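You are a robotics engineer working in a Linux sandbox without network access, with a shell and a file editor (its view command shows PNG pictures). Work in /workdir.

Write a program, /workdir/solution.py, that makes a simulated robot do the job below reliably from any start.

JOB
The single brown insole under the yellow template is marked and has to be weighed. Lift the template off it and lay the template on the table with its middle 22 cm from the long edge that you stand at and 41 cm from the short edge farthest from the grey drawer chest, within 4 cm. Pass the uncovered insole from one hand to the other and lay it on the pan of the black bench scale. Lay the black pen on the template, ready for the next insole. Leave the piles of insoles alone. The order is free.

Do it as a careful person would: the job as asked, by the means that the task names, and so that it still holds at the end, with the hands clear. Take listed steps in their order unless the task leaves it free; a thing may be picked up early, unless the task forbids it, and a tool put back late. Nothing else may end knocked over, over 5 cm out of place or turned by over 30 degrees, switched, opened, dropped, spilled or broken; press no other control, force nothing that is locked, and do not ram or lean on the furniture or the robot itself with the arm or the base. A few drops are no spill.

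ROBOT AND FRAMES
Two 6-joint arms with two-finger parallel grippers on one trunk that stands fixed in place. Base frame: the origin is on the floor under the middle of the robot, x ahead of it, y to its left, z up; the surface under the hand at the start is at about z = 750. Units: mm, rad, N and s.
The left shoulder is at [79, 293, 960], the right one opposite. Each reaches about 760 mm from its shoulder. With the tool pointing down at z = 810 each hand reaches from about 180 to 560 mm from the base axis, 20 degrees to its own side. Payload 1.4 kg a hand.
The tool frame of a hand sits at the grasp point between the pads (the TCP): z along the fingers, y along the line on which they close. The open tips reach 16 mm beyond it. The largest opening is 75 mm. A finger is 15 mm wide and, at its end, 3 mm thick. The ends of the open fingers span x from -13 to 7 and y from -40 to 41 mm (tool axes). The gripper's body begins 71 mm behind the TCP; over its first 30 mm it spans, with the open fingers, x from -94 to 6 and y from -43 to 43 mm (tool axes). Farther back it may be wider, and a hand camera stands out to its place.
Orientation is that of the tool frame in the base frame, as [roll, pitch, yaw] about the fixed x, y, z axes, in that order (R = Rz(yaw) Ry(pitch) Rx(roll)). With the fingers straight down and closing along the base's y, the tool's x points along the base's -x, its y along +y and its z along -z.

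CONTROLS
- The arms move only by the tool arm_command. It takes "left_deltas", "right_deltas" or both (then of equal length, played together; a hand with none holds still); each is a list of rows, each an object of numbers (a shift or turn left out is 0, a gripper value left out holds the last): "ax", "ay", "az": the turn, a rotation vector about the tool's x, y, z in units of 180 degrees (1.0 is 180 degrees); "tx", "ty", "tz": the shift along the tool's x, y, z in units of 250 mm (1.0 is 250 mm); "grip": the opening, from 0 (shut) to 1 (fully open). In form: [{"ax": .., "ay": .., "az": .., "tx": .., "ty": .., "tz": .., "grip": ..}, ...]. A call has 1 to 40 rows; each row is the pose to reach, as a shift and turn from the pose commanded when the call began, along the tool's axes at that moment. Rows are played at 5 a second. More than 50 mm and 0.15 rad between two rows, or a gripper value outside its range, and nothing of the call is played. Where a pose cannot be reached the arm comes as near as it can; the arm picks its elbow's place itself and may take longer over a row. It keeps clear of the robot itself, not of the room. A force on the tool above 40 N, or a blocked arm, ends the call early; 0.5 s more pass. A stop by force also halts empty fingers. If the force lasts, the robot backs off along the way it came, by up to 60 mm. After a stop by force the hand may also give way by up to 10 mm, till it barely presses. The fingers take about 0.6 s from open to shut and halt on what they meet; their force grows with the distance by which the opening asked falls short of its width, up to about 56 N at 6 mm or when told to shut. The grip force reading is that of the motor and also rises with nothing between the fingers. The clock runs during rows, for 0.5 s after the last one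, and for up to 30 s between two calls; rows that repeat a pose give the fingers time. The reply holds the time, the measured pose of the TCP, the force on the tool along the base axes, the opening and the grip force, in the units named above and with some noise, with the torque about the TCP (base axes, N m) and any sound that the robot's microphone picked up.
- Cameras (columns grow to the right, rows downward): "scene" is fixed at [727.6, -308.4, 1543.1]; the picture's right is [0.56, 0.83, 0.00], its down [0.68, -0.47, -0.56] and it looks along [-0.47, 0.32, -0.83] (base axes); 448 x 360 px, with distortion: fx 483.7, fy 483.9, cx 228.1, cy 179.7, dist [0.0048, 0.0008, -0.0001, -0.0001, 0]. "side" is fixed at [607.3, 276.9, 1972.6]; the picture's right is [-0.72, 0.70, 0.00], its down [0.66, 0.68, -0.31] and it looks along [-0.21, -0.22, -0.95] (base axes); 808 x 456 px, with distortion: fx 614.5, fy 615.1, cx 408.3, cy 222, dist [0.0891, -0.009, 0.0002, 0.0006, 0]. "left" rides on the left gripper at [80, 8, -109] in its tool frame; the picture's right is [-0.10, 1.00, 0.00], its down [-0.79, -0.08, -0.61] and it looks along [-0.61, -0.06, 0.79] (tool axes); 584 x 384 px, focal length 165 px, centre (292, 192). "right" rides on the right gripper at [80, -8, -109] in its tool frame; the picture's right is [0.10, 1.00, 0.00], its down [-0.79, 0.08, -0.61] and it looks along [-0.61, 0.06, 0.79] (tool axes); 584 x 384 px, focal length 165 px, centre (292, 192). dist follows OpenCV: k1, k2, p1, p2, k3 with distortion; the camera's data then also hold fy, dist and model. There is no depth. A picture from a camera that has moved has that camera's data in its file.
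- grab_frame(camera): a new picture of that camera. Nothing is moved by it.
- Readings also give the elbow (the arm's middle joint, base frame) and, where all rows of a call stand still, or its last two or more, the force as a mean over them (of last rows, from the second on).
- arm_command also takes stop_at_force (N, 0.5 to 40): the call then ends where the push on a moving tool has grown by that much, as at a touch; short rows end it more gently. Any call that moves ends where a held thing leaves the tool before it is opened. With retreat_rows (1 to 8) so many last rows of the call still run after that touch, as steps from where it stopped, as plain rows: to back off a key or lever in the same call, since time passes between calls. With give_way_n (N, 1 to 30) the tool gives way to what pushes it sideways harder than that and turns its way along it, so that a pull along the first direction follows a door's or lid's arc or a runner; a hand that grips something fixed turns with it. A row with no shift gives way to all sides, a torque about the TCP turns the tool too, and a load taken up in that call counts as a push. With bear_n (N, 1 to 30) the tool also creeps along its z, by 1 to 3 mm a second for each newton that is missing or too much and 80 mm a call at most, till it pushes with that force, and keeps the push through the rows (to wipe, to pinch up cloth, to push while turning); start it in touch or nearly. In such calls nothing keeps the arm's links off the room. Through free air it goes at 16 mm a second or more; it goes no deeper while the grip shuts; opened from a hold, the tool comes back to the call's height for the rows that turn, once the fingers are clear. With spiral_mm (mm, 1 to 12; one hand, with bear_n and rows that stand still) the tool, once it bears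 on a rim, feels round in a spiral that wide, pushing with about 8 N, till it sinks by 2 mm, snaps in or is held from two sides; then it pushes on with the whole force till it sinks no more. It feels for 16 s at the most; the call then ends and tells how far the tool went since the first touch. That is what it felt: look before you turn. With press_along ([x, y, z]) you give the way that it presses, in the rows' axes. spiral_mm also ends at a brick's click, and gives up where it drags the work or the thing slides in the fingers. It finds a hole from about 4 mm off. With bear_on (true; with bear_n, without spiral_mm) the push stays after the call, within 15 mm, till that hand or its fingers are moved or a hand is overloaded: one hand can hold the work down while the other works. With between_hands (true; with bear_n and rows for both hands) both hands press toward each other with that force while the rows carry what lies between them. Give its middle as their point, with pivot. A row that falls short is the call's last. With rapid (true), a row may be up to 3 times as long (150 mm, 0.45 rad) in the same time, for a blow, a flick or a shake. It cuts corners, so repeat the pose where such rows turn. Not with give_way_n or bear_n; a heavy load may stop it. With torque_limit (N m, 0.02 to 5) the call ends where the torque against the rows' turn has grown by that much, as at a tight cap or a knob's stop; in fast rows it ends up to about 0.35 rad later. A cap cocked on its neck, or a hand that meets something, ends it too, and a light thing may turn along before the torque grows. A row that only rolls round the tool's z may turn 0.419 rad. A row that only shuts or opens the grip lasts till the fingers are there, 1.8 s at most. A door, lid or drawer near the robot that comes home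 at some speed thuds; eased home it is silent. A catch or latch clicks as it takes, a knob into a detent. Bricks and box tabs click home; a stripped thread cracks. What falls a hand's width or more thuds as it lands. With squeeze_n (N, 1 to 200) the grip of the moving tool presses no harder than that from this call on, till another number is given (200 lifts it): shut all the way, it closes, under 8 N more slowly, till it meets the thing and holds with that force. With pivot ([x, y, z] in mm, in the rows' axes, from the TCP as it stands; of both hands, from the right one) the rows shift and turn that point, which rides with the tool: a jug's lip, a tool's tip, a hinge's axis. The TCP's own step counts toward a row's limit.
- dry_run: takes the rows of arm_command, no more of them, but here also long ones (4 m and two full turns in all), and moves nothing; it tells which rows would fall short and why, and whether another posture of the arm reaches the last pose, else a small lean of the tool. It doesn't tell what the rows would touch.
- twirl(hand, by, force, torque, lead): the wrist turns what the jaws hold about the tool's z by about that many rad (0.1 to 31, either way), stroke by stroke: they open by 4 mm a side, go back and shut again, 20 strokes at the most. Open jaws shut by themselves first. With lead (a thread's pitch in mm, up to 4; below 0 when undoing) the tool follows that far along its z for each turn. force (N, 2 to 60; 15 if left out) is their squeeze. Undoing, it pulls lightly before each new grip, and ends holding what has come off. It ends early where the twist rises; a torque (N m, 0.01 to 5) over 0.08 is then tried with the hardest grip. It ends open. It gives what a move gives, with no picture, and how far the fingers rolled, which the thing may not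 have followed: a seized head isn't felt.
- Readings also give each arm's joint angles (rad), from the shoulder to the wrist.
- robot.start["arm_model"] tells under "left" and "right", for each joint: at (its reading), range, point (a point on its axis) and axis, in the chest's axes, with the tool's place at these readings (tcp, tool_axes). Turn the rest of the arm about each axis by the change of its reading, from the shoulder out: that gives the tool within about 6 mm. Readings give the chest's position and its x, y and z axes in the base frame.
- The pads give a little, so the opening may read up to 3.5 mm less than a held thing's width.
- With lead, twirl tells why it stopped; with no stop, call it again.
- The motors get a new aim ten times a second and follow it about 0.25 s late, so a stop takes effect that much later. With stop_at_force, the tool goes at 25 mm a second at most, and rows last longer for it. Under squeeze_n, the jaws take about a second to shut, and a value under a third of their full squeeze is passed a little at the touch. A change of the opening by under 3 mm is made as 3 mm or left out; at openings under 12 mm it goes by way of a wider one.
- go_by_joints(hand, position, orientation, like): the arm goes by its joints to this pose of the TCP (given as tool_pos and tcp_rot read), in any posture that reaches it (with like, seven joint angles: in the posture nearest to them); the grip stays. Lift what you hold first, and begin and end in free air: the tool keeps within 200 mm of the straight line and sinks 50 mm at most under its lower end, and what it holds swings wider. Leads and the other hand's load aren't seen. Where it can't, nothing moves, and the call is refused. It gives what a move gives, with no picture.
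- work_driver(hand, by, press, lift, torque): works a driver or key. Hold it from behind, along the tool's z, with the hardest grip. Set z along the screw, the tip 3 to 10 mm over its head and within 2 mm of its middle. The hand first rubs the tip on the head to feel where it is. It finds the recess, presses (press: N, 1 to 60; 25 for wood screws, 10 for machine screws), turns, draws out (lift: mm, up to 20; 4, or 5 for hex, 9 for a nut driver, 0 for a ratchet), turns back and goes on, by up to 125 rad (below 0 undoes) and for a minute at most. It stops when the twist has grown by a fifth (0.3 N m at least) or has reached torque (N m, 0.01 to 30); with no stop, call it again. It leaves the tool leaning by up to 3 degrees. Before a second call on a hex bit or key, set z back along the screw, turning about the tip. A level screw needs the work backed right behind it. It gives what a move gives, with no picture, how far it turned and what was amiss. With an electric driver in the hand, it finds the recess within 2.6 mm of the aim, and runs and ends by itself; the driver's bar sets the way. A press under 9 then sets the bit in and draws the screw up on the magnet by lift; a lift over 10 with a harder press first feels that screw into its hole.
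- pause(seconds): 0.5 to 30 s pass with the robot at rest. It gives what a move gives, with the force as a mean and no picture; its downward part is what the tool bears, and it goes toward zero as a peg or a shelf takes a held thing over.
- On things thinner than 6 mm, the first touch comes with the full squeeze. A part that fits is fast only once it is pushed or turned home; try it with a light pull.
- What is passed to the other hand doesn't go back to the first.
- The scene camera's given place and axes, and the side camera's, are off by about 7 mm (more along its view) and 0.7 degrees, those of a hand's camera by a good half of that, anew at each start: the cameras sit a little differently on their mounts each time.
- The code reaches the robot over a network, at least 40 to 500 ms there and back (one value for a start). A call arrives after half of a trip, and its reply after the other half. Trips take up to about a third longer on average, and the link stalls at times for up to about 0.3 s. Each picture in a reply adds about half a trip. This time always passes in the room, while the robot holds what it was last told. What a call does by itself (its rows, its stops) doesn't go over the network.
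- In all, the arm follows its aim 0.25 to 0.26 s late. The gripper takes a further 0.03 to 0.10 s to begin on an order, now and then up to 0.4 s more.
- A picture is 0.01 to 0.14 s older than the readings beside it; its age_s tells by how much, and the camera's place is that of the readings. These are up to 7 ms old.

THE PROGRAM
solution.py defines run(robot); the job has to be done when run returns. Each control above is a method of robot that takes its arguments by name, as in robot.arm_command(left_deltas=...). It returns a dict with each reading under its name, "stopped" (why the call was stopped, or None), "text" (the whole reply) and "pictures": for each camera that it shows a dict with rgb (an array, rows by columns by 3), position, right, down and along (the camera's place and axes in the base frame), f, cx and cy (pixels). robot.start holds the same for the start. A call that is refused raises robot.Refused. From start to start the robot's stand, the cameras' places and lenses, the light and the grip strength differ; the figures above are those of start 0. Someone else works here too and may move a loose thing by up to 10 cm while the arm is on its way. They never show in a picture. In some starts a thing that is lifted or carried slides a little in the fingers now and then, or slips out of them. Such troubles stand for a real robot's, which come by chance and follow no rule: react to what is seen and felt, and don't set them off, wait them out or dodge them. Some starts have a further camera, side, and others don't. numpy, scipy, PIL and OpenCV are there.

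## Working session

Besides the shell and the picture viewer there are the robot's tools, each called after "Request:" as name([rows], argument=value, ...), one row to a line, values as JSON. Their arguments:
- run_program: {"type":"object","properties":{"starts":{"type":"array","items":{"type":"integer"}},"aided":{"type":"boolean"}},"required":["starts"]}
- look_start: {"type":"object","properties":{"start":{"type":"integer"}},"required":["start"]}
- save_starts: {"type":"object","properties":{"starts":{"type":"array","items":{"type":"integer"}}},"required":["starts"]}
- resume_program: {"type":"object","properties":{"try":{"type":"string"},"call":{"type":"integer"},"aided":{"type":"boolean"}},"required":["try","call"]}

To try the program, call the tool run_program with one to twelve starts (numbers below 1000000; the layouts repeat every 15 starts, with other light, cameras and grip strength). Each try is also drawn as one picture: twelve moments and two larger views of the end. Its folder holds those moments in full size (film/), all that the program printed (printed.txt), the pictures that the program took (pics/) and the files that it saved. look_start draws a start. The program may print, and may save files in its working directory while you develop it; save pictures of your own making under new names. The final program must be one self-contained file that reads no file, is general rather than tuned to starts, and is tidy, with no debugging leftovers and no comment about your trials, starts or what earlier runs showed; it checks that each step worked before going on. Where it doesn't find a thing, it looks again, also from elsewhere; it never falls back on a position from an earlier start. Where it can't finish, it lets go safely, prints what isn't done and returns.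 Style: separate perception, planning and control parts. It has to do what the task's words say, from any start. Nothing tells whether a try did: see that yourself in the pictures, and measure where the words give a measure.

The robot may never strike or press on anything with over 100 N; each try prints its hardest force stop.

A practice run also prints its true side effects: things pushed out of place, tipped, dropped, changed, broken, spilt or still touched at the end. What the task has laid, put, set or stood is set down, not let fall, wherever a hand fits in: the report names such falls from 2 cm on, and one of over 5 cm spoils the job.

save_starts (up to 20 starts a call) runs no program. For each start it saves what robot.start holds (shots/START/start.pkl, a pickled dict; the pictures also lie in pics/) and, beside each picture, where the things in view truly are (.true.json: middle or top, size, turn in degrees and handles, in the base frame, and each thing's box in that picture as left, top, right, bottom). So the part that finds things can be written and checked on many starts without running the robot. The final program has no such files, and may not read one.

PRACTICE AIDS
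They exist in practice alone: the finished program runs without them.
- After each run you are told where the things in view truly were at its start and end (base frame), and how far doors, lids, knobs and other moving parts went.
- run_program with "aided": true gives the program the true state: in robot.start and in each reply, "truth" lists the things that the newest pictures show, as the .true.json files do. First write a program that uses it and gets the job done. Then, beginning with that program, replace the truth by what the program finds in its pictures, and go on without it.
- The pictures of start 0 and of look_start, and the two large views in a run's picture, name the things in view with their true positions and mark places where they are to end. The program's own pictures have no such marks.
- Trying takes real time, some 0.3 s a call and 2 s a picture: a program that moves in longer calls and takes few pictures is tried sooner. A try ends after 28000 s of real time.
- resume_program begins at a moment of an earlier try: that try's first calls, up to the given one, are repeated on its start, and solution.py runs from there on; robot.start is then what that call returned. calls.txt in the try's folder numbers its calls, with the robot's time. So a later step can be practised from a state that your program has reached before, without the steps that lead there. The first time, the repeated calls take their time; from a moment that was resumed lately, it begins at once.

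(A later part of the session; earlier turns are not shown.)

```bash
cd /workdir/dev/src; cat c_plan.py d_ctrl.py
```

```text
# ======================================================================================
# Planning
# ======================================================================================

TIP = np.array([6.0, 0.0, 16.0])    # the fingers' lowest corner when they lean, in the tool frame
CARRY = 38.0                        # how high things are carried over the table
MOST_TILT = 49.0                    # beyond this a hand's camera comes too near the table
EASY = 0.2                          # rad from the joints' limits that count as easy reach


def tool_pose(tip, heading, tilt):
    """Fingertips at `tip`, leaning forward by `tilt` along `heading`, the camera behind them."""
    axes = rot([0, 0, np.radians(heading)]) @ rot([0, -np.radians(tilt), 0]) @ np.diag([-1.0, 1, -1])
    return pose(np.asarray(tip, float) - axes @ TIP, axes)


def pivoted(tool, turn):
    """The tool's pose after a turn about its fingertips, in its own axes; +y stands it up."""
    return tool @ pose(TIP) @ pose(rotation=rot(turn)) @ pose(-TIP)


class Kinematics:
    """One arm's chain of joints, to tell beforehand how well it reaches a pose."""

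    ELBOW, STRAIGHTEST = 2, 0.3     # the robot stretches an arm no further than this

    def __init__(self, start, side):
        model = start["arm_model"][side]
        moving = [k for k, (low, high) in enumerate(model["range"]) if high > low]
        chest = pose(start["chest position"], np.array(start["chest axes"]).T)
        self.home = np.array(model["at"])[moving]
        self.low, self.high = np.array(model["range"])[moving].T
        self.points = apply(chest, np.array(model["point"])[moving])
        axes = np.array(model["axis"])[moving] @ chest[:3, :3].T
        self.axes = axes / norm(axes, axis=1, keepdims=True)
        self.tool = chest @ pose(model["tcp"], Rotation.from_matrix(np.array(model["tool_axes"]).T).as_matrix())

    def forward(self, angles):
        """The tool's pose and its Jacobian."""
        links, points, axes = np.eye(4), [], []
        for axis, point, angle in zip(self.axes, self.points, angles - self.home):
            points.append(apply(links, point))
            axes.append(links[:3, :3] @ axis)
            turn = rot(axis * angle)
            links = links @ pose(point - turn @ point, turn)
        tool = links @ self.tool
        return tool, np.hstack([np.cross(axes, tool[:3, 3] - points), axes]).T

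    def margin(self, target):
        """The joints' least distance from their limits at this pose; -1 if it is out of reach."""
        angles, scale = self.home, np.array([1, 1, 1, 200, 200, 200.0])
        for _ in range(40):
            tool, jacobian = self.forward(angles)
            error = np.r_[target[:3, 3] - tool[:3, 3], rotvec(target[:3, :3] @ tool[:3, :3].T)] * scale
            if norm(error) < 0.5:
                room = np.minimum(angles - self.low, self.high - angles)
                return min(room.min(), 0.4 * (angles[self.ELBOW] - self.STRAIGHTEST))
            jacobian = jacobian * scale[:, None]
            change = np.linalg.solve(jacobian.T @ jacobian + 30 * np.eye(6), jacobian.T @ error)
            angles = np.clip(angles + change * min(1, 0.4 / abs(change).max()), self.low, self.high)
        return -1.0

    def ease(self, *targets):
        least = np.inf
        for target in targets:
            least = min(least, self.margin(target))
            if least < 0:
                break
        return least


@dataclass(frozen=True)
class Grip:
    """A way to take a thing by its two long sides. Places are those of the fingertips in its frame."""
    x: float
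    y: float
    heights: tuple              # from the lowest to the highest that still holds
    slack: float                # how far off to the side the open fingers still clear it
    opening: float
    squeeze: float
    holds: tuple                # openings that mean it is held
    soft_width: float = 0.0     # of a thing that squashes: its width here
    heading: float = 0.0        # 0: the hand comes from the thing's -x end, 180: from the other
    tilt: float = 35.0
    roll: float = 0.0           # about the thing's x

    def at(self, frame, height=0.0, back=0.0):
        tip = pose((self.x - back * direction(self.heading)[0], self.y, height),
                   rot([np.radians(self.roll), 0, 0]))
        return frame @ tip @ tool_pose((0, 0, 0), self.heading, self.tilt)

    def variants(self, tilts):
        return [replace(self, heading=self.heading + turn, tilt=tilt) for tilt in tilts for turn in (0, 180)]


TEMPLATE_GRIP = Grip(-23, 2, (-10, 5.5), 3.5, opening=44, squeeze=35, holds=(28, 41))
TEMPLATE_END_GRIP = replace(TEMPLATE_GRIP, x=-90, y=1, opening=52, holds=(35, 46))
HEEL_GRIP = Grip(-80, -1.7, (-9, 0), 5, opening=75, squeeze=18, holds=(34, 62), soft_width=63, tilt=42)
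WAIST_GRIP = Grip(-25, -4, (-9, 0), 6, opening=75, squeeze=18, holds=(32, 62), soft_width=60, heading=180)
TAKING_GRIP = replace(WAIST_GRIP, x=-10, y=-4.5, heights=(-11, -2), soft_width=61, tilt=42)
PEN_GRIP = Grip(0, 0, (-25, 7), 8, opening=34, squeeze=15, holds=(3, 14))
NARROW_PEN_GRIP = replace(PEN_GRIP, opening=22, slack=5)

# To swing the insole's heel toward +y, the shut fingertips come down on that side, pass behind the
# heel and push it back aslant.
HEEL_PUSH = Grip(-135, 42, (-4.5, 0), 9, opening=4, squeeze=0, holds=(0, 0), roll=-15)
HEEL_PUSH_PATH = ((-148, 30), (-148, -23), (-134, -23), (-124, -5), (-114, 14), (-104, 32))


@dataclass
class Load:
    """What a hand holds."""
    thing: Thing
    grip: Grip
    in_hand: np.ndarray         # its pose in the tool frame
    lean: np.ndarray            # how it seemed to lean while it was level: the arm's own error
    haven: np.ndarray           # where to put it down if the step fails
    width: float = 1.0


def first_easy(options, ease, enough=EASY):
    """The first option that is easily reached, else the one that is reached best."""
    best, best_ease = None, 0.0
    for option in options:
        value = ease(*option)
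        if value >= enough:
            return option
        if value > best_ease:
            best, best_ease = option, value
    if best is None:
        raise OutOfReach("it is out of reach")
    return best


def first_reached(arm, tools):
    """The first of these poses that the arm reaches and can rise from, else the last."""
    return next((tool for tool in tools if arm.kinematics.ease(tool, raised(tool, 60)) > EASY / 3), tools[-1])


def plan_move(arms, grips, source, targets=None):
    """An arm, a grip and one of the targets, such that the arm can pick and lay the thing."""
    source = levelled(source)

    def ease(arm, grip, target):
        return arm.kinematics.ease(grip.at(source), grip.at(target), grip.at(source, 60), grip.at(target, 60))

    return first_easy(product(arms, grips, targets or [source]), ease)


def plan_lay(arm, grip, targets):
    return first_easy(product(targets),
                      lambda target: arm.kinematics.ease(grip.at(target), grip.at(target, 60)))[0]


def plan_hold(arm, target):
    """The tool's pose that brings its load to the target. A load that has turned in the fingers is
    righted as far as the arm and its camera allow, and raised by what it then still hangs down."""
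    load, target = arm.load, target @ pose(rotation=arm.load.lean)
    exact = target @ inv(load.in_hand)
    plain = pivoted(exact, rotvec((inv(exact) @ load.grip.at(target))[:3, :3]))
    least = [-0.3, np.radians(load.grip.tilt - MOST_TILT), -0.3]
    righting = np.clip(rotvec((inv(plain) @ exact)[:3, :3]), least, 0.3)
    tool = first_reached(arm, [pivoted(plain, righting), pivoted(plain, righting / 2), plain])
    rim = load.thing.outline.upper
    return raised(tool, max((apply(target, rim) - apply(tool @ load.in_hand, rim))[:, 2]))


def plan_release(arm, grip):
    """The pose to which the open hand stands up, lest its leaning fingers stay wedged on the insole."""
    turns = np.radians(grip.tilt - 12) * np.outer((1, 0.5, 0), (0, 1, 0))
    return first_reached(arm, [raised(pivoted(arm.commanded, turn), 7) for turn in turns])


def plan_lookout(arms, xy, headings, back=55.0, z=TABLE_Z + 125):
    """An arm, and a pose from which its camera sees the table round xy, ahead of the fingers' way."""
    poses = [tool_pose((*(xy - (back + more) * direction(heading)), z), heading, tilt)
             for heading in headings for more in (0, 40, 100) for tilt in (20, 30, 40)]
    return first_easy(product(arms, poses), lambda arm, lookout: arm.kinematics.ease(lookout))


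def plan_handover(giver, taker, goal, z):
    """Where the insole changes hands: low over the table near its edge, where the taking hand
    could also pick it up, and with the giving hand's camera clear of the pile at the left."""
    def spot(shift, turn):
        forward, sideways = direction(turn)
        xy = apply(goal, [45 - FROM_LONG_EDGE + 127 * forward, 200 - 220 * sideways - shift, 0])
        return flat_pose(xy, z, yaw_of(goal) - turn)

    def ease(place):
        return min(giver.kinematics.ease(HEEL_GRIP.at(place)),
                   taker.kinematics.ease(TAKING_GRIP.at(place, -45), TAKING_GRIP.at(place, 60, 30)))

    spots = (spot(shift, turn) for shift in range(0, 250, 25) for turn in (45, 55, 35))
    return first_easy(product(spots), ease, enough=0.35)[0]


def agreeing(edges):
    """Of weighted sightings of one edge, the group with the most weight that agrees."""
    groups = [[(other, weight) for other, weight in edges if abs(other.depth(edge.point)) < 35]
              for edge, _ in edges]
    return max(groups, key=weight_of, default=[])


def weight_of(edges):
    return sum(weight for _, weight in edges)


def template_goal(front, side):
    """The template's middle, from weighted sightings of the long and the short edge."""
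    normal = sum(edge.normal * weight for edge, weight in front)
    normal /= norm(normal)
    across = direction(bearing(normal) - 90)
    goal = np.zeros(2)
    for axis, edges, inset in ((normal, front, FROM_LONG_EDGE), (across, side, FROM_SHORT_EDGE)):
        offsets, weights = zip(*((edge.point @ axis, weight) for edge, weight in edges))
        goal += (np.average(offsets, weights=weights) + inset) * axis
    return flat_pose(goal, TABLE_Z + TEMPLATE.rest, bearing(normal))


def turned(frame, turns):
    return [frame @ flat_pose((0, 0), 0, turn) for turn in turns]


def pan_targets(pan):
    """Across the scale by choice, which leaves its display and button free."""
    return turned(raised(pan, INSOLE.rest), (-90, -75, -105, -60, 90, 75, 60, -30, 0, 30, 180, 150, -150))


def pen_targets(template):
    """Along the template by choice."""
    return turned(template @ pose([10, 1, 2 + PEN.rest]), (0, 180, 15, 195))


# ======================================================================================
# Control
# ======================================================================================

TRAVEL_Z = TABLE_Z + 110.0          # fingertip height at which an empty hand crosses the table
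FULL_OPENING = 75.0


class Link:
    """The robot and its latest readings."""

    def __init__(self, robot):
        self.robot, self.readings = robot, robot.start

    def command(self, **arguments):
        try:
            self.readings = self.robot.arm_command(**arguments)
        except self.robot.Refused as refusal:
            raise Setback(f"a move was refused: {refusal}") from None
        return self.readings

    def go_by_joints(self, **arguments):
        with suppress(self.robot.Refused):
            self.readings = self.robot.go_by_joints(**arguments)

    def pause(self, seconds):
        self.readings = self.robot.pause(seconds=seconds)

    def view(self, camera):
        return View(self.robot.grab_frame(camera=camera)["pictures"][camera])


class Arm:
    def __init__(self, link, side):
        self.link, self.side = link, side
        self.kinematics = Kinematics(link.readings, side)
        self.mount = Sighting(nominal_mount(side), 0.0)
        self.commanded = self.tool
        self.load = None
        sign = 1 if side == "left" else -1
        self.parking = tool_pose((270, 380 * sign, TABLE_Z + 230), 15 * sign, 0)

    def reading(self, name):
        return self.link.readings[f"{self.side}_{name}"]

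    @property
    def tool(self):
        return pose(self.reading("tool_pos"), Rotation.from_euler("xyz", self.reading("tcp_rot")).as_matrix())

    @property
    def tip(self):
        return apply(self.tool, TIP)

    def feels(self, grip):
        """Whether the fingers press on something as wide as this grip expects."""
        return grip.holds[0] < self.reading("opening") < grip.holds[1] and self.reading("grasp_force") > 2

    def check_load(self):
        """Raise a setback if what the hand held is gone."""
        if self.load is None or self.feels(self.load.grip):
            return
        self.link.pause(1.0)
        if not self.feels(self.load.grip):
            lost, self.load = self.load, None
            raise Setback(f"the {lost.thing.name} slipped out of the {self.side} hand")

    def play(self, target, step=35.0, opening=None, repeat=0, **options):
        """Take the commanded pose straight to the target; return why the call was stopped, if it was."""
        change = inv(self.commanded) @ target
        shift, turn = change[:3, 3], rotvec(change[:3, :3])
        count = int(np.clip(np.ceil(max(norm(shift) / step, norm(turn) / 0.12)), 1, 40 - repeat))
        rows = []
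        for share in np.minimum(np.arange(1, count + repeat + 1) / count, 1):
            values = np.r_[shift / 250, turn / np.pi] * share
            rows.append(dict(zip(("tx", "ty", "tz", "ax", "ay", "az"), values.tolist())))
            if opening is not None:
                rows[-1]["grip"] = min(opening / FULL_OPENING, 1.0)
        reply = self.link.command(**{f"{self.side}_deltas": rows}, **options)
        self.commanded = target
        if reply["stopped"] or "out of reach" in reply["text"] or distance(self.tool, target) > 32:
            self.stay()
        return reply["stopped"]

    def stay(self):
        """Make the pose that the hand has got to its commanded one, from which the next rows count."""
        self.commanded = self.tool
        self.link.go_by_joints(hand=self.side, position=list(self.reading("tool_pos")),
                               orientation=list(self.reading("tcp_rot")), like=list(self.reading("joint angles")))

    def move(self, target, **options):
        """Like play, but a stop is a setback, unless it was a false alarm about the load."""
        for _ in range(3):
            stopped = self.play(target, **options)
            self.check_load()
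            if not stopped:
                return
            if "left the tool" not in stopped:
                break
        raise Setback(f"the {self.side} arm was {stopped}")

    def settle(self, target, tolerance=2.0, **options):
        """Go to the target, correcting for the sag and friction of the soft joints."""
        for attempt in range(5):
            tool = self.tool
            offset = self.commanded[:3, 3] - tool[:3, 3]
            twist = rotvec(self.commanded[:3, :3] @ tool[:3, :3].T)
            if attempt == 0 and abs(target[2, 3] - tool[2, 3]) > 30:
                offset, twist = np.zeros(3), np.zeros(3)
            self.move(nudged(target, np.r_[np.clip(offset, -20, 20), np.clip(twist, -0.06, 0.06)]), **options)
            if norm(self.tip - apply(target, TIP)) < tolerance:
                return
        if norm(self.tip - apply(target, TIP)) > 15:
            raise Setback(f"the {self.side} hand does not get to its place")

    def rise(self, height, **options):
        self.move(raised(self.tool, height), **options)

    def travel(self, target, **options):
        """Take an empty hand to a pose, keeping it over the things on the table."""
        if apart(self.tool, target) > 40 or angle_between(self.tool, target) > 25:
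            if self.tip[2] < TRAVEL_Z - 25:
                self.rise(TRAVEL_Z - self.tip[2])
            if angle_between(self.tool, target) > 110:
                self.move(self.parking)     # the short way round may lead past the wrist's limit
            if apply(target, TIP)[2] < TRAVEL_Z - 25:
                self.move(raised(target, TRAVEL_Z - 25 - apply(target, TIP)[2]), **options)
        self.move(target, **options)
        if distance(self.tool, target) > 20 or angle_between(self.tool, target) > 6:
            self.settle(target, 10)

    def park(self):
        if apart(self.tool, self.parking) > 20:
            self.travel(self.parking, opening=FULL_OPENING)

    def touch_down(self, depth):
        """Sink in small steps until the hand stays behind its command, at most by `depth`."""
        floor, free_lag = self.tool[2, 3] - depth, 17.0
        for _ in range(int(depth / 2.5) + 16):
            before = self.tool[2, 3]
            self.move(raised(self.commanded, -2.5))
            now = self.tool[2, 3]
            lag = now - self.commanded[2, 3]
            if before - now > 1.5 and lag < 16:
                free_lag = max(lag, 5.0)
            if lag > free_lag + 4:
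                return True
            if now <= floor:
                break
        return False

    def close(self, grip):
        """Shut the fingers where they are; tell whether they hold the thing."""
        for _ in range(3):
            if not self.play(self.commanded, opening=0, repeat=3, squeeze_n=grip.squeeze):
                break
        return self.feels(grip)

    def open(self, opening):
        self.load = None
        self.play(self.commanded, opening=opening, repeat=1)

    def look(self, calibrate=False):
        """A picture from the hand's camera, and the tool's pose at that moment."""
        view = self.link.view(self.side)
        nominal, opening = nominal_mount(self.side), self.reading("opening")
        tool = view.camera @ inv(nominal)
        if calibrate:
            self.mount = max(self.mount, fit_mount(view, nominal, opening), key=lambda mount: mount.quality)
        view.camera = tool @ self.mount.pose
        mask_gripper(view, tool, opening)
        return view, tool
```

```bash
cd /workdir/dev/src; cat e_job.py z_dbg.py x_drop.py; cat ../tr.sh
```

```text
# ======================================================================================
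# The job
# ======================================================================================

WORK_AREA = np.array([450.0, 0.0]), 400.0       # middle and radius of what the hands can get at
CAMERA_TRUST = {"left": 1.0, "side": 0.6, "scene": 0.1}
TRIES = 8
TASKS = {
    TEMPLATE: "laying the template at its place on the table",
    INSOLE: "passing the insole from hand to hand onto the scale",
    PEN: "laying the pen on the template",
}


class Job:
    def __init__(self, robot):
        self.link = Link(robot)
        self.left, self.right = self.arms = Arm(self.link, "left"), Arm(self.link, "right")
        self.fixed_cameras = [name for name in ("side", "scene") if name in robot.start["pictures"]]
        self.fixed_views = {}   # their latest views
        self.places = {}        # where a hand's camera last saw each thing
        self.goal = self.pan = None
        self.passed = False     # whether the insole has changed hands
        self.laid = set()       # the things that have been laid, and not been found amiss since
        self.tries = dict.fromkeys(TASKS, 0)

    # ---- looking

    def look_from(self, arms, xy, headings, **where):
        """Take one of the hands to a lookout; return its arm and its view."""
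        arm, lookout = plan_lookout(arms, np.asarray(xy), headings, **where)
        for other in self.arms:
            if other is not arm:
                other.park()
        arm.travel(lookout, opening=FULL_OPENING)
        return arm, arm.look(calibrate=True)[0]

    def surveys(self):
        """Groups of views of the work area: the fixed cameras', then the hands' from several places."""
        for arm in self.arms:
            arm.park()
        self.fixed_views = {name: self.link.view(name) for name in self.fixed_cameras}
        yield self.fixed_views.values()
        for arm, xy in ((self.left, (470, 120)), (self.right, (420, -80)), (self.left, (560, 220)),
                        (self.right, (380, -220)), (self.left, (560, 20))):
            yield [self.look_from([arm], xy, (-30, 0), z=TABLE_Z + 200)[1]]

    def candidates(self, thing):
        """Poses where a thing may lie, the likeliest first."""
        if thing in self.places:
            yield self.places[thing]
        offered = []
        for views in self.surveys():
            found = [one for view in views for one in search(view, thing, *WORK_AREA, TABLE_Z + thing.rest)]
            for one in sorted(found, key=lambda one: -one.quality)[:4]:
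                if all(apart(one.pose, other) > 50 for other in offered):
                    offered.append(one.pose)
                    yield one.pose

    def on_scale(self, place):
        return self.pan is not None and apart(place, self.pan) < 100

    def sight(self, view, thing, expected):
        """Note where a hand's view shows a thing that lies near `expected`; tell whether it does."""
        z = (PAN_Z if thing is not SCALE and self.on_scale(expected) else TABLE_Z) + thing.rest
        found = identify(view, thing, expected, z, self.places.get(thing))
        if found:
            self.places[thing] = levelled(found.pose) if thing.slender else found.pose
        return found is not None

    def locate(self, thing, arms, turn=0.0):
        """Find a thing with a hand's camera, by choice looking along it turned by `turn`.
        Return that arm and its view."""
        for expected in self.candidates(thing):
            for again in (True, False):
                headings = yaw_of(expected) + turn + np.array([0, 180, 90, -90])
                try:
                    arm, view = self.look_from(arms, expected[:2, 3], headings)
                except OutOfReach:
                    break
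                if not self.sight(view, thing, expected):
                    break
                found = self.places[thing]
                askew = abs(direction(yaw_of(found) - yaw_of(expected))[1])
                if not again or (apart(found, expected) < 45 and askew < 0.35):
                    return arm, view
                expected = found
        raise Setback(f"the {thing.name} is not to be seen")

    def follow(self, arm, thing, width=1.0):
        """Refit a thing that the hand is closing in on; return the fingertips' place in its frame."""
        view, tool = arm.look()
        last = self.places[thing]
        now = fit(view, thing, last, width)
        if now.quality < GOOD_FIT or apart(now.pose, last) > 25:
            raise Setback(f"the {thing.name} has moved")
        self.places[thing] = levelled(now.pose) if thing.slender else now.pose
        return apply(inv(self.places[thing]) @ tool, TIP)

    def inspect_load(self, arm):
        """See how the held thing sits in the fingers now, where it may have swung; return the view."""
        arm.check_load()
        load = arm.load
        view, tool = arm.look()
        width = min(arm.reading("opening") / load.grip.soft_width, 1) if load.grip.soft_width else 1.0
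        for swing, least_fit in ((0, GOOD_FIT), (0.3, SURE_FIT), (-0.3, SURE_FIT)):
            now = fit(view, load.thing, pivoted(tool, (0, swing, 0)) @ load.in_hand, width)
            between_fingers = abs(apply(inv(now.pose) @ tool, TIP)[1] - load.grip.y) < 4
            if between_fingers and now.quality > least_fit:
                load.in_hand, load.width = inv(tool) @ now.pose, now.width
                break
        self.places[load.thing] = tool @ load.in_hand
        return view

    def measure_table(self):
        """Work out the template's place from the table's edges, each seen twice if possible."""
        self.locate(TEMPLATE, [self.left])
        template = self.places[TEMPLATE]
        fronts, sides = [], []

        def note(rim, camera):
            front = long_edge(rim)
            if front:
                fronts.append((front, CAMERA_TRUST[camera]))
            side = short_edge(rim, front or agreeing(fronts)[0][0], template[:2, 3]) if fronts else None
            if side:
                sides.append((side, CAMERA_TRUST[camera]))

        for camera, view in self.fixed_views.items():
            note(table_rim(view), camera)
        ahead = bearing(fronts[0][0].normal) if fronts else yaw_of(template)
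        for aside, back in ((70, 95), (130, 95), (40, 160), (100, 200)):
            xy = template[:2, 3] + aside * direction(ahead + 90)
            _, view = self.look_from([self.left], xy, (ahead, ahead + 20), back=back, z=TABLE_Z + 170)
            z = level_by(view, self.places[TEMPLATE]) if self.sight(view, TEMPLATE, template) else TABLE_Z
            note(table_rim(view, z), "left")
            if min(weight_of(agreeing(fronts)), weight_of(agreeing(sides))) >= 2 * CAMERA_TRUST["left"]:
                break
        if not (fronts and sides):
            raise Setback("the table's corner is not to be seen")
        self.goal = template_goal(agreeing(fronts), agreeing(sides))
        self.places[INSOLE] = levelled(template) @ INSOLE_UNDER_TEMPLATE

    def find_pan(self):
        _, view = self.locate(SCALE, [self.right], 90)
        self.pan = pan_of(view, self.places[SCALE])

    def calibrate(self, arm):
        """Show the fingers to their camera against the bare table."""
        for shift in (0, 50, -50):
            if arm.mount.quality < 0.8:
                xy = apply(self.goal, [shift - 70, -30, 0])[:2]
                self.look_from([arm], xy, (0, -30, 30), back=0, z=TABLE_Z + 85)

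    # ---- handling

    def line_up(self, arm, thing, grip, heights, slope=0.0, width=1.0):
        """Bring the open fingers down over the thing in stages, looking at each."""
        for height in (*heights, heights[-1], heights[-1]):
            last = height == heights[-1]
            arm.settle(grip.at(self.places[thing], height, slope * (height - heights[-1])),
                       1.2 if last else 3.0, opening=grip.opening)
            for other in self.arms:
                other.check_load()
            tip = self.follow(arm, thing, width)
            if last and abs(tip[1] - grip.y) < grip.slack / 3 and abs(tip[2] - height) < 3:
                break
        return tip

    def reach_down(self, arm, thing, grip):
        """Lower the fingers on a lying thing until they touch; return their place in its frame."""
        top, place = grip.heights[1], self.places[thing]
        if angle_between(arm.tool, grip.at(place)) > 35:
            arm.travel(grip.at(place, 100))
        tip = self.line_up(arm, thing, grip, (top + 40, top + 14, top + 6))
        arm.touch_down(tip[2] - grip.heights[0])
        return self.follow(arm, thing)

    def seize(self, arm, thing, grip, tip, haven):
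        """Shut the fingers on a thing that they stand astride of."""
        if abs(tip[1] - grip.y) > grip.slack or tip[2] > grip.heights[1]:
            raise Setback(f"the fingers are not astride the {thing.name}")
        place = self.places[thing]
        in_hand = inv(arm.tool) @ place
        if not arm.close(grip):
            raise Setback(f"the fingers missed the {thing.name}")
        lean = rotvec((inv(levelled(place)) @ place)[:3, :3])
        arm.load = Load(thing, grip, in_hand, rot(np.clip(lean, -0.07, 0.07)), haven)

    def swing_heel(self, arm, side):
        """Push the insole's heel to one side, along its y."""
        pushes = [replace(HEEL_PUSH, y=side * HEEL_PUSH.y, roll=side * HEEL_PUSH.roll, tilt=tilt)
                  for tilt in (12, 20, 28, 36)]
        push = plan_move([arm], pushes, self.places[INSOLE])[1]
        arm.travel(push.at(levelled(self.places[INSOLE]), 65), opening=FULL_OPENING)
        self.sight(arm.look()[0], INSOLE, self.places[INSOLE])
        place = levelled(self.places[INSOLE])
        arm.settle(push.at(place, 18), 2.5, opening=push.opening)
        if not arm.touch_down(45):
            raise Setback("the table beside the insole is not to be felt")
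        height = arm.tip[2] + 2 - place[2, 3]
        for x, y in HEEL_PUSH_PATH:
            arm.settle(replace(push, x=x, y=side * y).at(place, height), 4, step=6)
        arm.move(pose(place[:3, :3] @ (-20, 0, 70)) @ arm.tool, step=20)
        self.places[INSOLE] = place @ flat_pose((25, 12 * side), 0, -16 * side)

    def approach(self, thing, arms, grips, targets):
        """Choose an arm, a grip and a target, and look at the thing from over that grip."""
        looking, view = self.locate(thing, arms, grips[0].heading)
        arm, grip, target = plan_move(arms, grips, self.places[thing], targets)
        if arm is not looking or angle_between(arm.tool, grip.at(self.places[thing])) > 35:
            _, view = self.locate(thing, [arm], grip.heading)
            _, grip, target = plan_move([arm], grips, self.places[thing], targets)
        return arm, grip, target, view

    def lift(self, arm, thing, grip, aside=0.0):
        """Take a lying thing and lift it, after drawing it aside along its y."""
        tip = self.reach_down(arm, thing, grip)
        place = levelled(self.places[thing])
        self.seize(arm, thing, grip, tip, place @ pose([0, aside, 0]))
        if aside:
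            arm.rise(8)
            arm.move(pose(aside * place[:3, 1]) @ arm.commanded, step=8)
        arm.settle(raised(arm.tool, CARRY - 8 * bool(aside)), 6, step=12)
        self.inspect_load(arm)

    def pick(self, thing, grips, targets):
        """Lift a thing with a grip that also serves one of the targets; return the arm and that target."""
        arm, grip, target, _ = self.approach(thing, self.arms, grips, targets)
        self.lift(arm, thing, grip)
        return arm, target

    def pick_insole(self, arm, grips, targets=None):
        """Lift the insole, first getting it clear of whatever it has come to lie against."""
        for swings_left in (2, 1, 0):
            _, grip, _, view = self.approach(INSOLE, [arm], grips, targets)
            cramped = cramped_finger(view, grip.at(self.places[INSOLE], -INSOLE.rest), grip.opening)
            if not (cramped and swings_left) or self.on_scale(self.places[INSOLE]):
                break
            try:
                self.swing_heel(arm, -cramped * direction(grip.heading)[0])
            except OutOfReach:
                break
        self.lift(arm, INSOLE, grip, -70 * overhung_side(view, self.places[INSOLE]))

    def carry(self, arm, target):
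        """Take the load to a pose in the air, and return the hand's view from there."""
        place = self.places[arm.load.thing]
        start = plan_hold(arm, flat_pose(place[:2, 3], max(place[2, 3], target[2, 3]), yaw_of(place)))
        if start[2, 3] > arm.tool[2, 3] + 8 or angle_between(start, arm.tool) > 7:
            arm.settle(start, 5)
        for _ in range(3):
            wanted = plan_hold(arm, target)
            arm.settle(wanted, 4, step=25)
            view = self.inspect_load(arm)
            again = plan_hold(arm, target)
            if distance(again, wanted) < 6 and angle_between(again, wanted) < 3:
                break
        return view

    def set_down(self, arm, target):
        """Lower the load until it rests, let go and draw the hand up."""
        load = arm.load
        arm.settle(plan_hold(arm, raised(target, 16)), 2.5, step=15)
        if not arm.touch_down(arm.tip[2] - target[2, 3] + 35):
            raise Setback(f"there is nothing under the {load.thing.name}")
        self.places[load.thing] = arm.tool @ load.in_hand
        arm.move(raised(arm.commanded, 4))
        arm.open(load.grip.opening + 4)
        if load.grip.soft_width:
            arm.move(plan_release(arm, load.grip), step=10)
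        arm.rise(70, step=20)

    def hand_over(self):
        """Pass the insole from the left hand, which holds its heel, to the right hand."""
        giver, taker, grip = self.left, self.right, TAKING_GRIP
        spot = plan_handover(giver, taker, self.goal, giver.load.haven[2, 3] + CARRY)
        self.carry(giver, spot)
        place = self.places[INSOLE]
        if angle_between(place, spot) > 16:
            raise Setback("the insole hangs askew")
        taker.travel(grip.at(levelled(place), 100, 50), opening=FULL_OPENING)
        giver.check_load()
        seen = identify(taker.look()[0], HELD_INSOLE, place, place[2, 3], radius=60, width=giver.load.width)
        if seen is None:
            raise Setback("the right hand does not see the insole in the left")
        self.places[INSOLE] = seen.pose
        tip = self.line_up(taker, INSOLE, grip, (45, 14, np.mean(grip.heights)), 0.5, seen.width)
        self.seize(taker, INSOLE, grip, tip, plan_lay(taker, grip, pan_targets(self.pan)))
        self.passed = True
        giver.open(FULL_OPENING)
        giver.move(giver.tool @ pose([0, 0, -80]), step=20)
        giver.park()
        self.inspect_load(taker)

    def recover(self):
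        """Put down what the hands hold, and lift them clear."""
        for arm in sorted(self.arms, key=lambda arm: (arm.load is not None, arm is self.right)):
            try:
                if arm.load is not None:
                    arm.settle(plan_hold(arm, raised(arm.load.haven, 30)), 6, step=20)
                    self.set_down(arm, arm.load.haven)
            except Setback as setback:
                print(f"Setback in putting down: {setback}.")
            try:
                if arm.load is not None or arm.tip[2] < TRAVEL_Z - 25:
                    arm.open(max(arm.reading("opening") + 20, 44))
                    arm.rise(max(TRAVEL_Z - arm.tip[2], 20), step=20)
                if any(other.load for other in self.arms):
                    arm.park()
            except Setback as setback:
                print(f"Setback in drawing back: {setback}.")

    # ---- the steps and their checks

    def lay_template(self):
        if self.goal is None:
            self.measure_table()
        grips = TEMPLATE_GRIP.variants((35, 42)) + [TEMPLATE_END_GRIP, replace(TEMPLATE_END_GRIP, tilt=42)]
        arm, target = self.pick(TEMPLATE, grips, turned(self.goal, (0, 10, 20, -10)))
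        self.carry(arm, raised(target, CARRY))
        self.set_down(arm, target)

    def check_template(self):
        _, view = self.locate(TEMPLATE, self.arms)
        template = self.places[TEMPLATE]
        if apart(uprighting(view, template[:3, 2]) @ template, self.goal) > 25:
            raise Setback("the template lies off its place")

    def lay_insole(self):
        if self.pan is None:
            self.find_pan()
            self.calibrate(self.right)
        if self.passed:
            self.pick_insole(self.right, WAIST_GRIP.variants((30, 38, 15)), pan_targets(self.pan))
        else:
            self.pick_insole(self.left, [HEEL_GRIP])
            self.hand_over()
        target = plan_lay(self.right, self.right.load.grip, pan_targets(self.pan))
        self.carry(self.right, raised(target, 30))
        self.set_down(self.right, target)

    def check_insole(self):
        _, view = self.locate(INSOLE, [self.right], 180)
        if self.sight(view, SCALE, self.places[SCALE]):
            self.pan = pan_of(view, self.places[SCALE])
        else:
            self.find_pan()
        if apart(self.places[INSOLE], self.pan) > 35:
            raise Setback("the insole lies off the pan")

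    def lay_pen(self):
        template = levelled(self.places[TEMPLATE])
        grip = PEN_GRIP if self.tries[PEN] < 3 else replace(NARROW_PEN_GRIP, x=15 * (self.tries[PEN] % 3 - 1))
        arm, target = self.pick(PEN, grip.variants((30, 38)), pen_targets(template))
        view = self.carry(arm, raised(target, CARRY - 5))
        if not self.sight(view, TEMPLATE, self.places[TEMPLATE]):
            raise Setback("the template is not to be seen")
        self.set_down(arm, levelled(self.places[TEMPLATE]) @ inv(template) @ target)
        self.link.pause(2.0)

    def check_pen(self):
        _, view = self.locate(TEMPLATE, self.arms)
        template = self.places[TEMPLATE]
        for pen in search(view.within(template), PEN, (10, 0), 70, 2 + PEN.rest):
            if abs(pen.pose[1, 3]) < 17 and pen.quality > 0.35:
                self.places[PEN] = levelled(template @ pen.pose)
                return
        raise Setback("the pen does not lie on the template")

    def see_to(self, thing, lay, check):
        """Lay a thing unless it has been laid, and check it; try again after a setback."""
        while thing in self.laid or self.tries[thing] < TRIES:
            try:
                if thing not in self.laid:
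                    self.tries[thing] += 1
                    lay()
                check()
                self.laid.add(thing)
                return
            except Setback as setback:
                print(f"Setback in {TASKS[thing]}: {setback}.")
                self.laid.discard(thing)
                self.recover()

    def work(self):
        """Go through the steps until a whole round of them finds nothing left to do."""
        while True:
            before = dict(self.tries)
            self.see_to(TEMPLATE, self.lay_template, self.check_template)
            if TEMPLATE in self.laid:
                self.see_to(INSOLE, self.lay_insole, self.check_insole)
                self.see_to(PEN, self.lay_pen, self.check_pen)
            if self.tries == before:
                return

    def finish(self):
        """Leave the hands empty and clear, and say how things stand."""
        self.recover()
        for arm in self.arms:
            try:
                arm.park()
            except Setback as setback:
                print(f"Setback in drawing back: {setback}.")
        for thing, task in TASKS.items():
            print("Done:" if thing in self.laid else "NOT done:", task)


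def run(robot):
    job = Job(robot)
    try:
        job.work()
    finally:
        job.finish()
import pickle as _pk, traceback as _tb
np.set_printoptions(precision=1,suppress=True,linewidth=200)
_LOG=[];_TXT=[];_J=[None];_PICS=[]
def _w(*a): _TXT.append('%6.1f '%_J[0].link.readings['clock']+' '.join(str(x) for x in a))
def _d(M): return '%s %s'%(M[:3,3],np.degrees(Rotation.from_matrix(M[:3,:3]).as_euler('xyz')))
def _wrap(name,f):
    g=globals()[name]
    def h(*a,**k):
        r=g(*a,**k);f(r,*a,**k);return r
    globals()[name]=h
def _wrapm(c,name,f,pre=False):
    g=getattr(c,name)
    def h(*a,**k):
        if pre: f(*a,**k);return g(*a,**k)
        r=g(*a,**k);f(r,*a,**k);return r
    setattr(c,name,h)
def _fit(r,v,t,g,*a,**k): _w('  fit',getattr(v,'n',''),t.name,'%.2f w%.2f'%(r.quality,r.width),_d(r.pose));_LOG.append(('fit',v.n,t.name,v.camera.copy(),g,r.pose,r.quality,r.width))
_wrap('fit',_fit)
_wrap('search',lambda r,v,t,*a,**k:_w('  search',v.n,t.name,*['%.2f %s %d;'%(x.quality,x.pose[:2,3],round(yaw_of(x.pose))) for x in r]))
_wrap('fit_mount',lambda r,v,n,o:_w('  mount %.2f'%r.quality,r.pose[:3,3]-n[:3,3]))
_wrap('long_edge',lambda r,*a:_w('  long',r and '%s %.1f %.0f'%(r.point,bearing(r.normal),r.length)))
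_wrap('short_edge',lambda r,*a:_w('  short',r and '%s %.1f %.0f'%(r.point,bearing(r.normal),r.length)))
_wrap('fuller_side',lambda r,*a:_w('crowd %.2f %.2f'%tuple(a),r))
_wrap('template_goal',lambda r,*a:_w('goal',_d(r)))
_wrap('plan_handover',lambda r,*a:_w('spot',_d(r)))
_wrap('plan_move',lambda r,*a:_w('plan',r[0].side,r[1].x,r[1].heading,r[1].tilt,_d(r[2])))
def _view(self,camera):
    r=self.robot.grab_frame(camera=camera);v=View(r['pictures'][camera]);v.n=len(_PICS);p=dict(r['pictures'][camera])
    _PICS.append((camera,p,{k:x for k,x in self.readings.items() if k not in('pictures','text','truth','arm_model')},[a.mount.pose for a in _J[0].arms],r.get('truth')));return v
Link.view=_view
_wrapm(Arm,'stay',lambda s:_w('    STAY',s.side,[l[:200] for l in s.link.readings['text'].split('\n') if 'out of reach' in l],np.array(s.reading('joint angles')).round(2).tolist()),True)
def _play(r,s,t,*a,**k): _w('    mv',s.side[0],s.tip,'err',s.tool[:3,3]-t[:3,3],'F',np.array(s.reading('force')),'o',s.reading('opening'),s.reading('grasp_force'),(r or '')[:70],('OOR',[l[:230] for l in s.link.readings['text'].split('\n') if 'out of reach' in l],np.array(s.reading('joint angles')).round(2).tolist()) if 'out of reach' in s.link.readings['text'] else '',[l for l in s.link.readings['text'].split('\n') if 'sound' in l or 'clear' in l] or '')
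_wrapm(Arm,'play',_play)
_wrapm(Arm,'touch_down',lambda r,s,d:_w('touch',r,s.tip))
_wrapm(Job,'follow',lambda r,s,a,t,*x:_w(' follow',t.name,r))
_wrapm(Job,'inspect_load',lambda r,s,a:_w(' load',a.load.thing.name,_d(inv(a.load.in_hand)@inv(tool_pose((0,0,0),a.load.grip.heading,a.load.grip.tilt))),a.reading('opening'),a.reading('grasp_force')))
for _n in('measure_table','calibrate','pick','pick_insole','swing_heel','lift','carry','set_down','check_template','check_insole','check_pen','hand_over','recover','seize'): _wrapm(Job,_n,lambda *a,_n=_n,**k:_w('==',_n),True)
_wrapm(Job,'__init__',lambda r,s,*a:_J.__setitem__(0,s))
_print=print
def print(*a): _w('PRINT',*a);_print(*a)
_run=run
def run(robot):
    try: _run(robot)
    except Exception: _print(_tb.format_exc()[-900:])
    finally:
        open('trace.txt','w').write('\n'.join(_TXT)+'\n');_pk.dump((_LOG,_PICS),open('log.pkl','wb'))
_DROP={}
_play0=Arm.play
def _playd(self,target,**k):
    key=self.load and (self.load.thing.name,self.side if self.load.thing is INSOLE else '')
    if key in _DROP and apart(self.commanded,target)>50:
        f=_DROP.pop(key);ch=inv(self.commanded)@target
        _play0(self,self.commanded@pose(ch[:3,3]*f,rot(rotvec(ch[:3,:3])*f)),**k)
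        o=self.load.grip.opening
        _play0(self,self.commanded,opening=min(o+10,75),repeat=3);_play0(self,self.commanded,opening=0,repeat=3)
        _w('DROPPED',key,f);_print('drop',key,'%.2f'%f,end='; ')
        return 'left the tool'
    return _play0(self,target,**k)
Arm.play=_playd
_run2=run
def run(robot):
    r=np.random.default_rng(int(robot.start['pictures']['scene']['position'][0]*100))
    for key in _KEYS: _DROP[key]=r.uniform(0.02,1)
    _run2(robot)
_KEYS=[('template',''),('insole','left'),('insole','right'),('pen','')]
#!/bin/bash
# tr.sh run_start t0 t1 [mv]
f=$(ls /workdir/runs/*$1*/trace.txt | tail -1)
awk -v a=$2 -v b=$3 '$1>=a && $1<=b' $f | { if [ -z "$4" ]; then grep -v '  mv'; else cat; fi; } | cut -c1-170
```

```bash
cd /workdir; ls runs | tail -12; grep -n "==\|PRINT" runs/036_start2/trace.txt | head -60
```

```text
034_start132
034_start133
034_start134
035_start0
035_start1
035_start2
035_start3
035_start4
035_start9
036_start0
036_start2
036_start4
1:   0.0 == measure_table
36:  16.3 == pick
42:  18.9 == lift
69:  39.7 == seize
78:  49.7 == carry
83:  53.0 == set_down
104:  74.7 == check_template
116:  85.6 == calibrate
123:  92.5 == pick_insole
133: 101.0 == lift
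161: 123.2 == seize
167: 129.2 == hand_over
172: 134.8 == carry
198: 156.6 == seize
209: 174.0 == carry
219: 181.4 == set_down
238: 202.4 == check_insole
246: 204.7 == pick
263: 225.8 == lift
295: 252.7 == seize
304: 263.6 == carry
311: 268.9 == set_down
334: 296.9 == check_pen
342: 305.6 PRINT Setback in laying the pen on the template: the pen does not lie on the template.
343: 305.6 == recover
344: 305.6 == pick
410: 358.4 PRINT Setback in laying the pen on the template: it is out of reach.
411: 358.4 == recover
412: 358.4 == pick
475: 416.9 PRINT Setback in laying the pen on the template: the pen is not to be seen.
476: 416.9 == recover
477: 416.9 == pick
503: 440.3 == lift
507: 443.9 PRINT Setback in laying the pen on the template: the pen has moved.
508: 443.9 == recover
511: 447.4 == pick
577: 515.3 PRINT Setback in laying the pen on the template: the pen is not to be seen.
578: 515.3 == recover
579: 515.3 == pick
637: 568.6 PRINT Setback in laying the pen on the template: the pen is not to be seen.
638: 568.6 == recover
639: 568.6 == pick
703: 624.7 PRINT Setback in laying the pen on the template: the pen is not to be seen.
704: 624.7 == recover
705: 624.7 == pick
770: 688.2 PRINT Setback in laying the pen on the template: the pen is not to be seen.
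771: 688.2 == recover
772: 688.2 == check_template
777: 690.6 == check_insole
785: 698.0 == recover
787: 701.9 PRINT Done: laying the template at its place on the table
788: 701.9 PRINT Done: passing the insole from hand to hand onto the scale
789: 701.9 PRINT NOT done: laying the pen on the template
```

```bash
cd /workdir/dev; ./tr.sh 036_start2 225 306 1; ls ../runs/036_start2/pics | wc -l; cat ../runs/036_start2/printed.txt | tail -20
```

```text
 225.8     mv r [ 389.  -103.6  876. ] err [-2.6 -3.1  1. ] F [-3.4 -2.2 -0.3] o 75.0 0.0   
 225.8   mount 0.82 [-3.5  3.2  3.7]
 225.8   search 41 pen 0.63 [400.3 -49.9] -108; 0.41 [ 436.3 -139.9] 33; 0.41 [430.3  34.1] 69;
 225.8   fit 41 pen 0.88 w1.00 [400.4 -53.5 763.3] [   0.    -1.1 -107.3]
 225.8 plan right 0 180.0 38 [594.  -99.2 761.3] [  0.    0.  150.3]
 225.8 == lift
 228.1     mv r [403.4 -52.4 814.4] err [2.7 1.2 4.1] F [3.8 2.  0.5] o 59.8 0.0   
 229.4     mv r [398.6 -52.7 809.8] err [1.  1.9 3.6] F [-0.6  0.5  1.1] o 38.9 0.1   
 229.4   fit 42 pen 0.82 w1.00 [409.8 -51.1 751.6] [   0.1   -0.1 -106.7]
 229.4  follow pen [  5.1 -10.8  57.7]
 231.3     mv r [405.6 -50.2 773.1] err [-4.   1.   0.5] F [-5.5 -2.9  2.1] o 33.0 0.0   
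 232.4     mv r [412.4 -50.3 773.9] err [-1.6  1.7  1.8] F [-1.7  0.7  1.4] o 33.0 0.1   
 233.5     mv r [412.1 -50.4 773.6] err [0.6 2.5 2.8] F [-4.8 -1.8  1.4] o 33.0 0.1   
 233.5   fit 43 pen 0.87 w1.00 [411.  -55.  754.8] [  -0.1   -1.1 -106.8]
 233.5  follow pen [-4.1 -0.3 19.1]
 235.0     mv r [414.3 -55.6 770.5] err [3.8 1.8 5.4] F [-0.8  0.4  3.7] o 33.0 0.0   
 236.2     mv r [409.9 -56.  767.5] err [2.8 0.8 5.1] F [ 0.  -0.3  2. ] o 33.0 0.1   
 237.2     mv r [409.1 -56.  765.7] err [ 1.  -0.2  3. ] F [-1.9 -1.2  2. ] o 33.0 0.0   
 238.3     mv r [409.3 -55.9 765.8] err [-0.5 -0.9  1. ] F [-2.4 -1.4 -0.1] o 33.0 0.1   
 239.4     mv r [410.7 -55.7 766.1] err [-0.8 -1.6 -0.7] F [-0.8 -1.3 -0.1] o 33.0 0.1   
 239.4   fit 44 pen 0.88 w1.00 [410.4 -52.5 754.7] [  -0.1   -0.7 -106.6]
 239.4  follow pen [ 3.2  0.7 11.8]
 241.0     mv r [410.6 -55.5 766. ] err [-0.9 -1.4  1.7] F [-2.5 -2.6  0.7] o 33.0 0.0   
 242.1     mv r [411.2 -55.6 764.5] err [-0.3 -1.5  2.7] F [-1.8 -1.1  2. ] o 33.0 0.0   
 243.2     mv r [412.6 -54.4 763.8] err [ 1.  -0.3  4.5] F [-1.2 -2.1  4.2] o 33.0 0.0   
 244.3     mv r [413.1 -53.9 762.3] err [1.5 0.2 5.5] F [2.4 0.3 2.6] o 33.0 0.1   
 245.4     mv r [413.1 -53.9 759.2] err [1.5 0.2 4.9] F [-0.8 -0.8  1.9] o 33.0 0.1   
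 246.4     mv r [413.9 -53.2 757.2] err [2.3 0.8 5.4] F [ 0.1 -1.   2.3] o 33.0 0.1   
 247.5     mv r [413.9 -53.1 754.6] err [2.3 1.  5.3] F [ 1.  -1.2  1.9] o 33.0 0.0   
 248.5     mv r [414.2 -53.2 751.9] err [2.6 0.9 5.1] F [-0.1 -0.7  1.9] o 33.0 0.0   
 249.7     mv r [414.1 -53.  749.9] err [2.5 1.1 5.6] F [1.2 0.1 2.3] o 33.0 0.1   
 250.7     mv r [414.1 -52.9 746.7] err [2.5 1.1 4.9] F [1.3 0.1 1.7] o 33.0 0.0   
 251.7     mv r [414.4 -53.2 746.4] err [2.8 0.8 7.1] F [-0.1 -1.1  3.5] o 33.0 0.1   
 252.7     mv r [414.6 -53.4 746.3] err [3.  0.6 9.5] F [-1.2 -1.3  5.9] o 33.0 0.7   
 252.7 touch True [414.6 -53.4 746.3]
 252.7   fit 45 pen 0.80 w1.00 [411.7 -53.8 753.9] [  -0.1   -0.4 -106.7]
 252.7  follow pen [-0.8  2.6 -7.4]
 252.7 == seize
 256.6     mv r [409.7 -51.4 745.8] err [-1.6  2.4  8.9] F [-3.7 -2.2  5.1] o 8.6 37.7   
 258.2     mv r [405.8 -53.6 776.8] err [-3.7 -2.1 -6.9] F [-3.1 -1.4 -1.9] o 8.6 37.5   
 259.2     mv r [410.5 -51.1 784.1] err [-2.8 -1.7 -6.5] F [-1.1 -0.1 -3.8] o 8.6 37.3   
 259.2   fit 46 pen 0.90 w1.00 [407.6 -55.5 795. ] [  -1.3   -0.1 -105.4]
 259.2  load pen [ -5.    1.3 -11. ] [ 0.5  0.5 -1. ] 8.6 37.3
 261.9     mv r [410.4 -50.7 784.2] err [-2.9 -1.3 -6.4] F [ 0.   0.2 -2.6] o 8.6 37.9   
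 263.6     mv r [410.5 -50.6 784.4] err [-2.8 -1.2 -6.2] F [ 0.1  0.1 -2.6] o 8.6 37.6   
 263.6 LOOSENED ('pen', '')
 263.6 == carry
 267.8     mv r [601.3 -97.4 793.8] err [0.5 3.9 4.3] F [6.6 3.  0.9] o 8.6 38.0   
 268.9     mv r [ 599.2 -101.8  786.6] err [1.9 4.8 7.6] F [8.1 4.8 0.5] o 8.6 37.2   
 268.9   fit 48 pen 0.89 w1.00 [594.2 -99.9 796.7] [ -0.1   1.6 150.4]
 268.9  load pen [ -3.5   1.3 -11.9] [ 0.5 -0.9 -1. ] 8.6 37.2
 268.9   search 48 template 0.48 [576.2 -92.9] -45;
 268.9   fit 48 template 0.89 w1.00 [584.5 -96.6 748.7] [ -3.1   0.6 -45.5]
 268.9 == set_down
 270.9     mv r [ 595.2 -109.2  759.4] err [2.6 1.9 7.2] F [-4.5 -1.3  1. ] o 8.6 37.8   
 271.9     mv r [ 594.5 -107.8  755.8] err [2.6 0.3 3.3] F [5.  2.4 0.9] o 8.6 38.0   
 273.0     mv r [ 594.  -106.2  755.8] err [ 2.1  0.1 -0.7] F [ 3.6  1.5 -0.3] o 8.6 38.1   
 274.1     mv r [ 593.9 -106.7  755.8] err [ 1.4 -0.5 -4.6] F [ 6.9  3.  -1.7] o 8.6 37.9   
 275.2     mv r [ 590.9 -107.8  755.1] err [-2.  -2.1 -9.2] F [ 4.6  3.5 -2.9] o 8.6 37.7   
 276.4     mv r [ 590.7 -107.5  754.9] err [-2.2 -1.8 -6.9] F [ 7.2  4.7 -1.9] o 8.6 37.4   
 277.7     mv r [ 592.  -108.2  755.1] err [-1.  -2.6 -4.2] F [10.4  6.4 -1.5] o 8.6 37.7   
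 278.7     mv r [ 591.5 -107.1  754.5] err [-1.5 -1.5 -2.3] F [1.2 1.9 0.4] o 8.6 38.1   
 279.7     mv r [ 592.  -107.6  754.4] err [-1.  -2.   0.1] F [-3.4 -1.9  1.7] o 8.6 37.4   
 280.8     mv r [ 593.2 -106.2  755.2] err [ 0.  -0.7  3.4] F [7.3 4.7 0.5] o 8.6 37.6   
 281.9     mv r [ 594.4 -106.   754.8] err [ 1.2 -0.5  5.5] F [4.2 1.9 1.3] o 8.6 38.3   
 282.9     mv r [ 596.  -105.2  755. ] err [2.7 0.3 8.2] F [1.6 1.1 3.2] o 8.6 37.9   
 284.0     mv r [ 595.9 -105.1  754.8] err [ 2.6  0.4 10.5] F [1.6 1.3 2.1] o 8.6 37.7   
 285.2     mv r [ 597.  -104.1  755.4] err [ 3.6  1.3 13.5] F [5.6 2.5 4.5] o 8.6 37.3   
 286.3     mv r [ 598.3 -103.9  755. ] err [ 4.8  1.5 15.6] F [-1.8 -1.7  5.3] o 8.6 38.1   
 287.3     mv r [ 598.4 -103.8  754.8] err [ 4.9  1.6 17.9] F [-2.1 -1.2  5. ] o 8.6 38.2   
 288.4     mv r [ 599.  -103.5  755. ] err [ 5.4  1.9 20.6] F [-2.7 -1.5  4.5] o 8.6 37.7   
 289.4     mv r [ 599.5 -102.9  754.8] err [ 5.9  2.4 22.9] F [-1.3 -1.1  6.5] o 8.6 37.6   
 289.4 touch True [ 599.5 -102.9  754.8]
 290.4     mv r [ 599.5 -102.8  754.7] err [ 5.9  2.5 18.8] F [-0.5  0.4  3.9] o 8.6 37.7   
 292.0     mv r [ 599.6 -102.9  751.2] err [ 6.   2.4 15.3] F [-0.8  0.6  3.3] o 37.6 0.1   
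 294.1     mv r [ 597.8 -103.   811.2] err [-1.5  0.  -9.9] F [11.9  6.  -1.3] o 37.6 0.0   
 296.9 == check_pen
 298.2     mv r [ 598.4 -102.9  852.4] err [ 0.4  0.7 -7.6] F [12.7  7.   0.3] o 37.6 0.2   
 301.7     mv r [ 268.4 -378.6  975.7] err [-1.4  1.4 -4.4] F [-0.5  0.  -1.7] o 74.6 0.0   
 305.6     mv l [546.5 -53.  880.1] err [0.3 4.3 5.1] F [ 1.9 -2.9  1.5] o 74.8 0.0   
 305.6   mount 0.78 [4.6 1.5 0.4]
 305.6   search 49 template 0.77 [586.5 -94.6] -45; 0.47 [ 660.5 -174.6] 132;
 305.6   fit 49 template 0.95 w1.00 [588.1 -96.4 752.6] [ -2.1  -3.2 -46.1]
 305.6   search 49 pen
 305.6 PRINT Setback in laying the pen on the template: the pen does not lie on the template.
 305.6 == recover
 305.6 == pick
296
Setback in laying the pen on the template: the pen does not lie on the template.
Setback in laying the pen on the template: it is out of reach.
Setback in laying the pen on the template: the pen is not to be seen.
Setback in laying the pen on the template: the pen has moved.
Setback in laying the pen on the template: the pen is not to be seen.
Setback in laying the pen on the template: the pen is not to be seen.
Setback in laying the pen on the template: the pen is not to be seen.
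Setback in laying the pen on the template: the pen is not to be seen.
Done: laying the template at its place on the table
Done: passing the insole from hand to hand onto the scale
NOT done: laying the pen on the template
```

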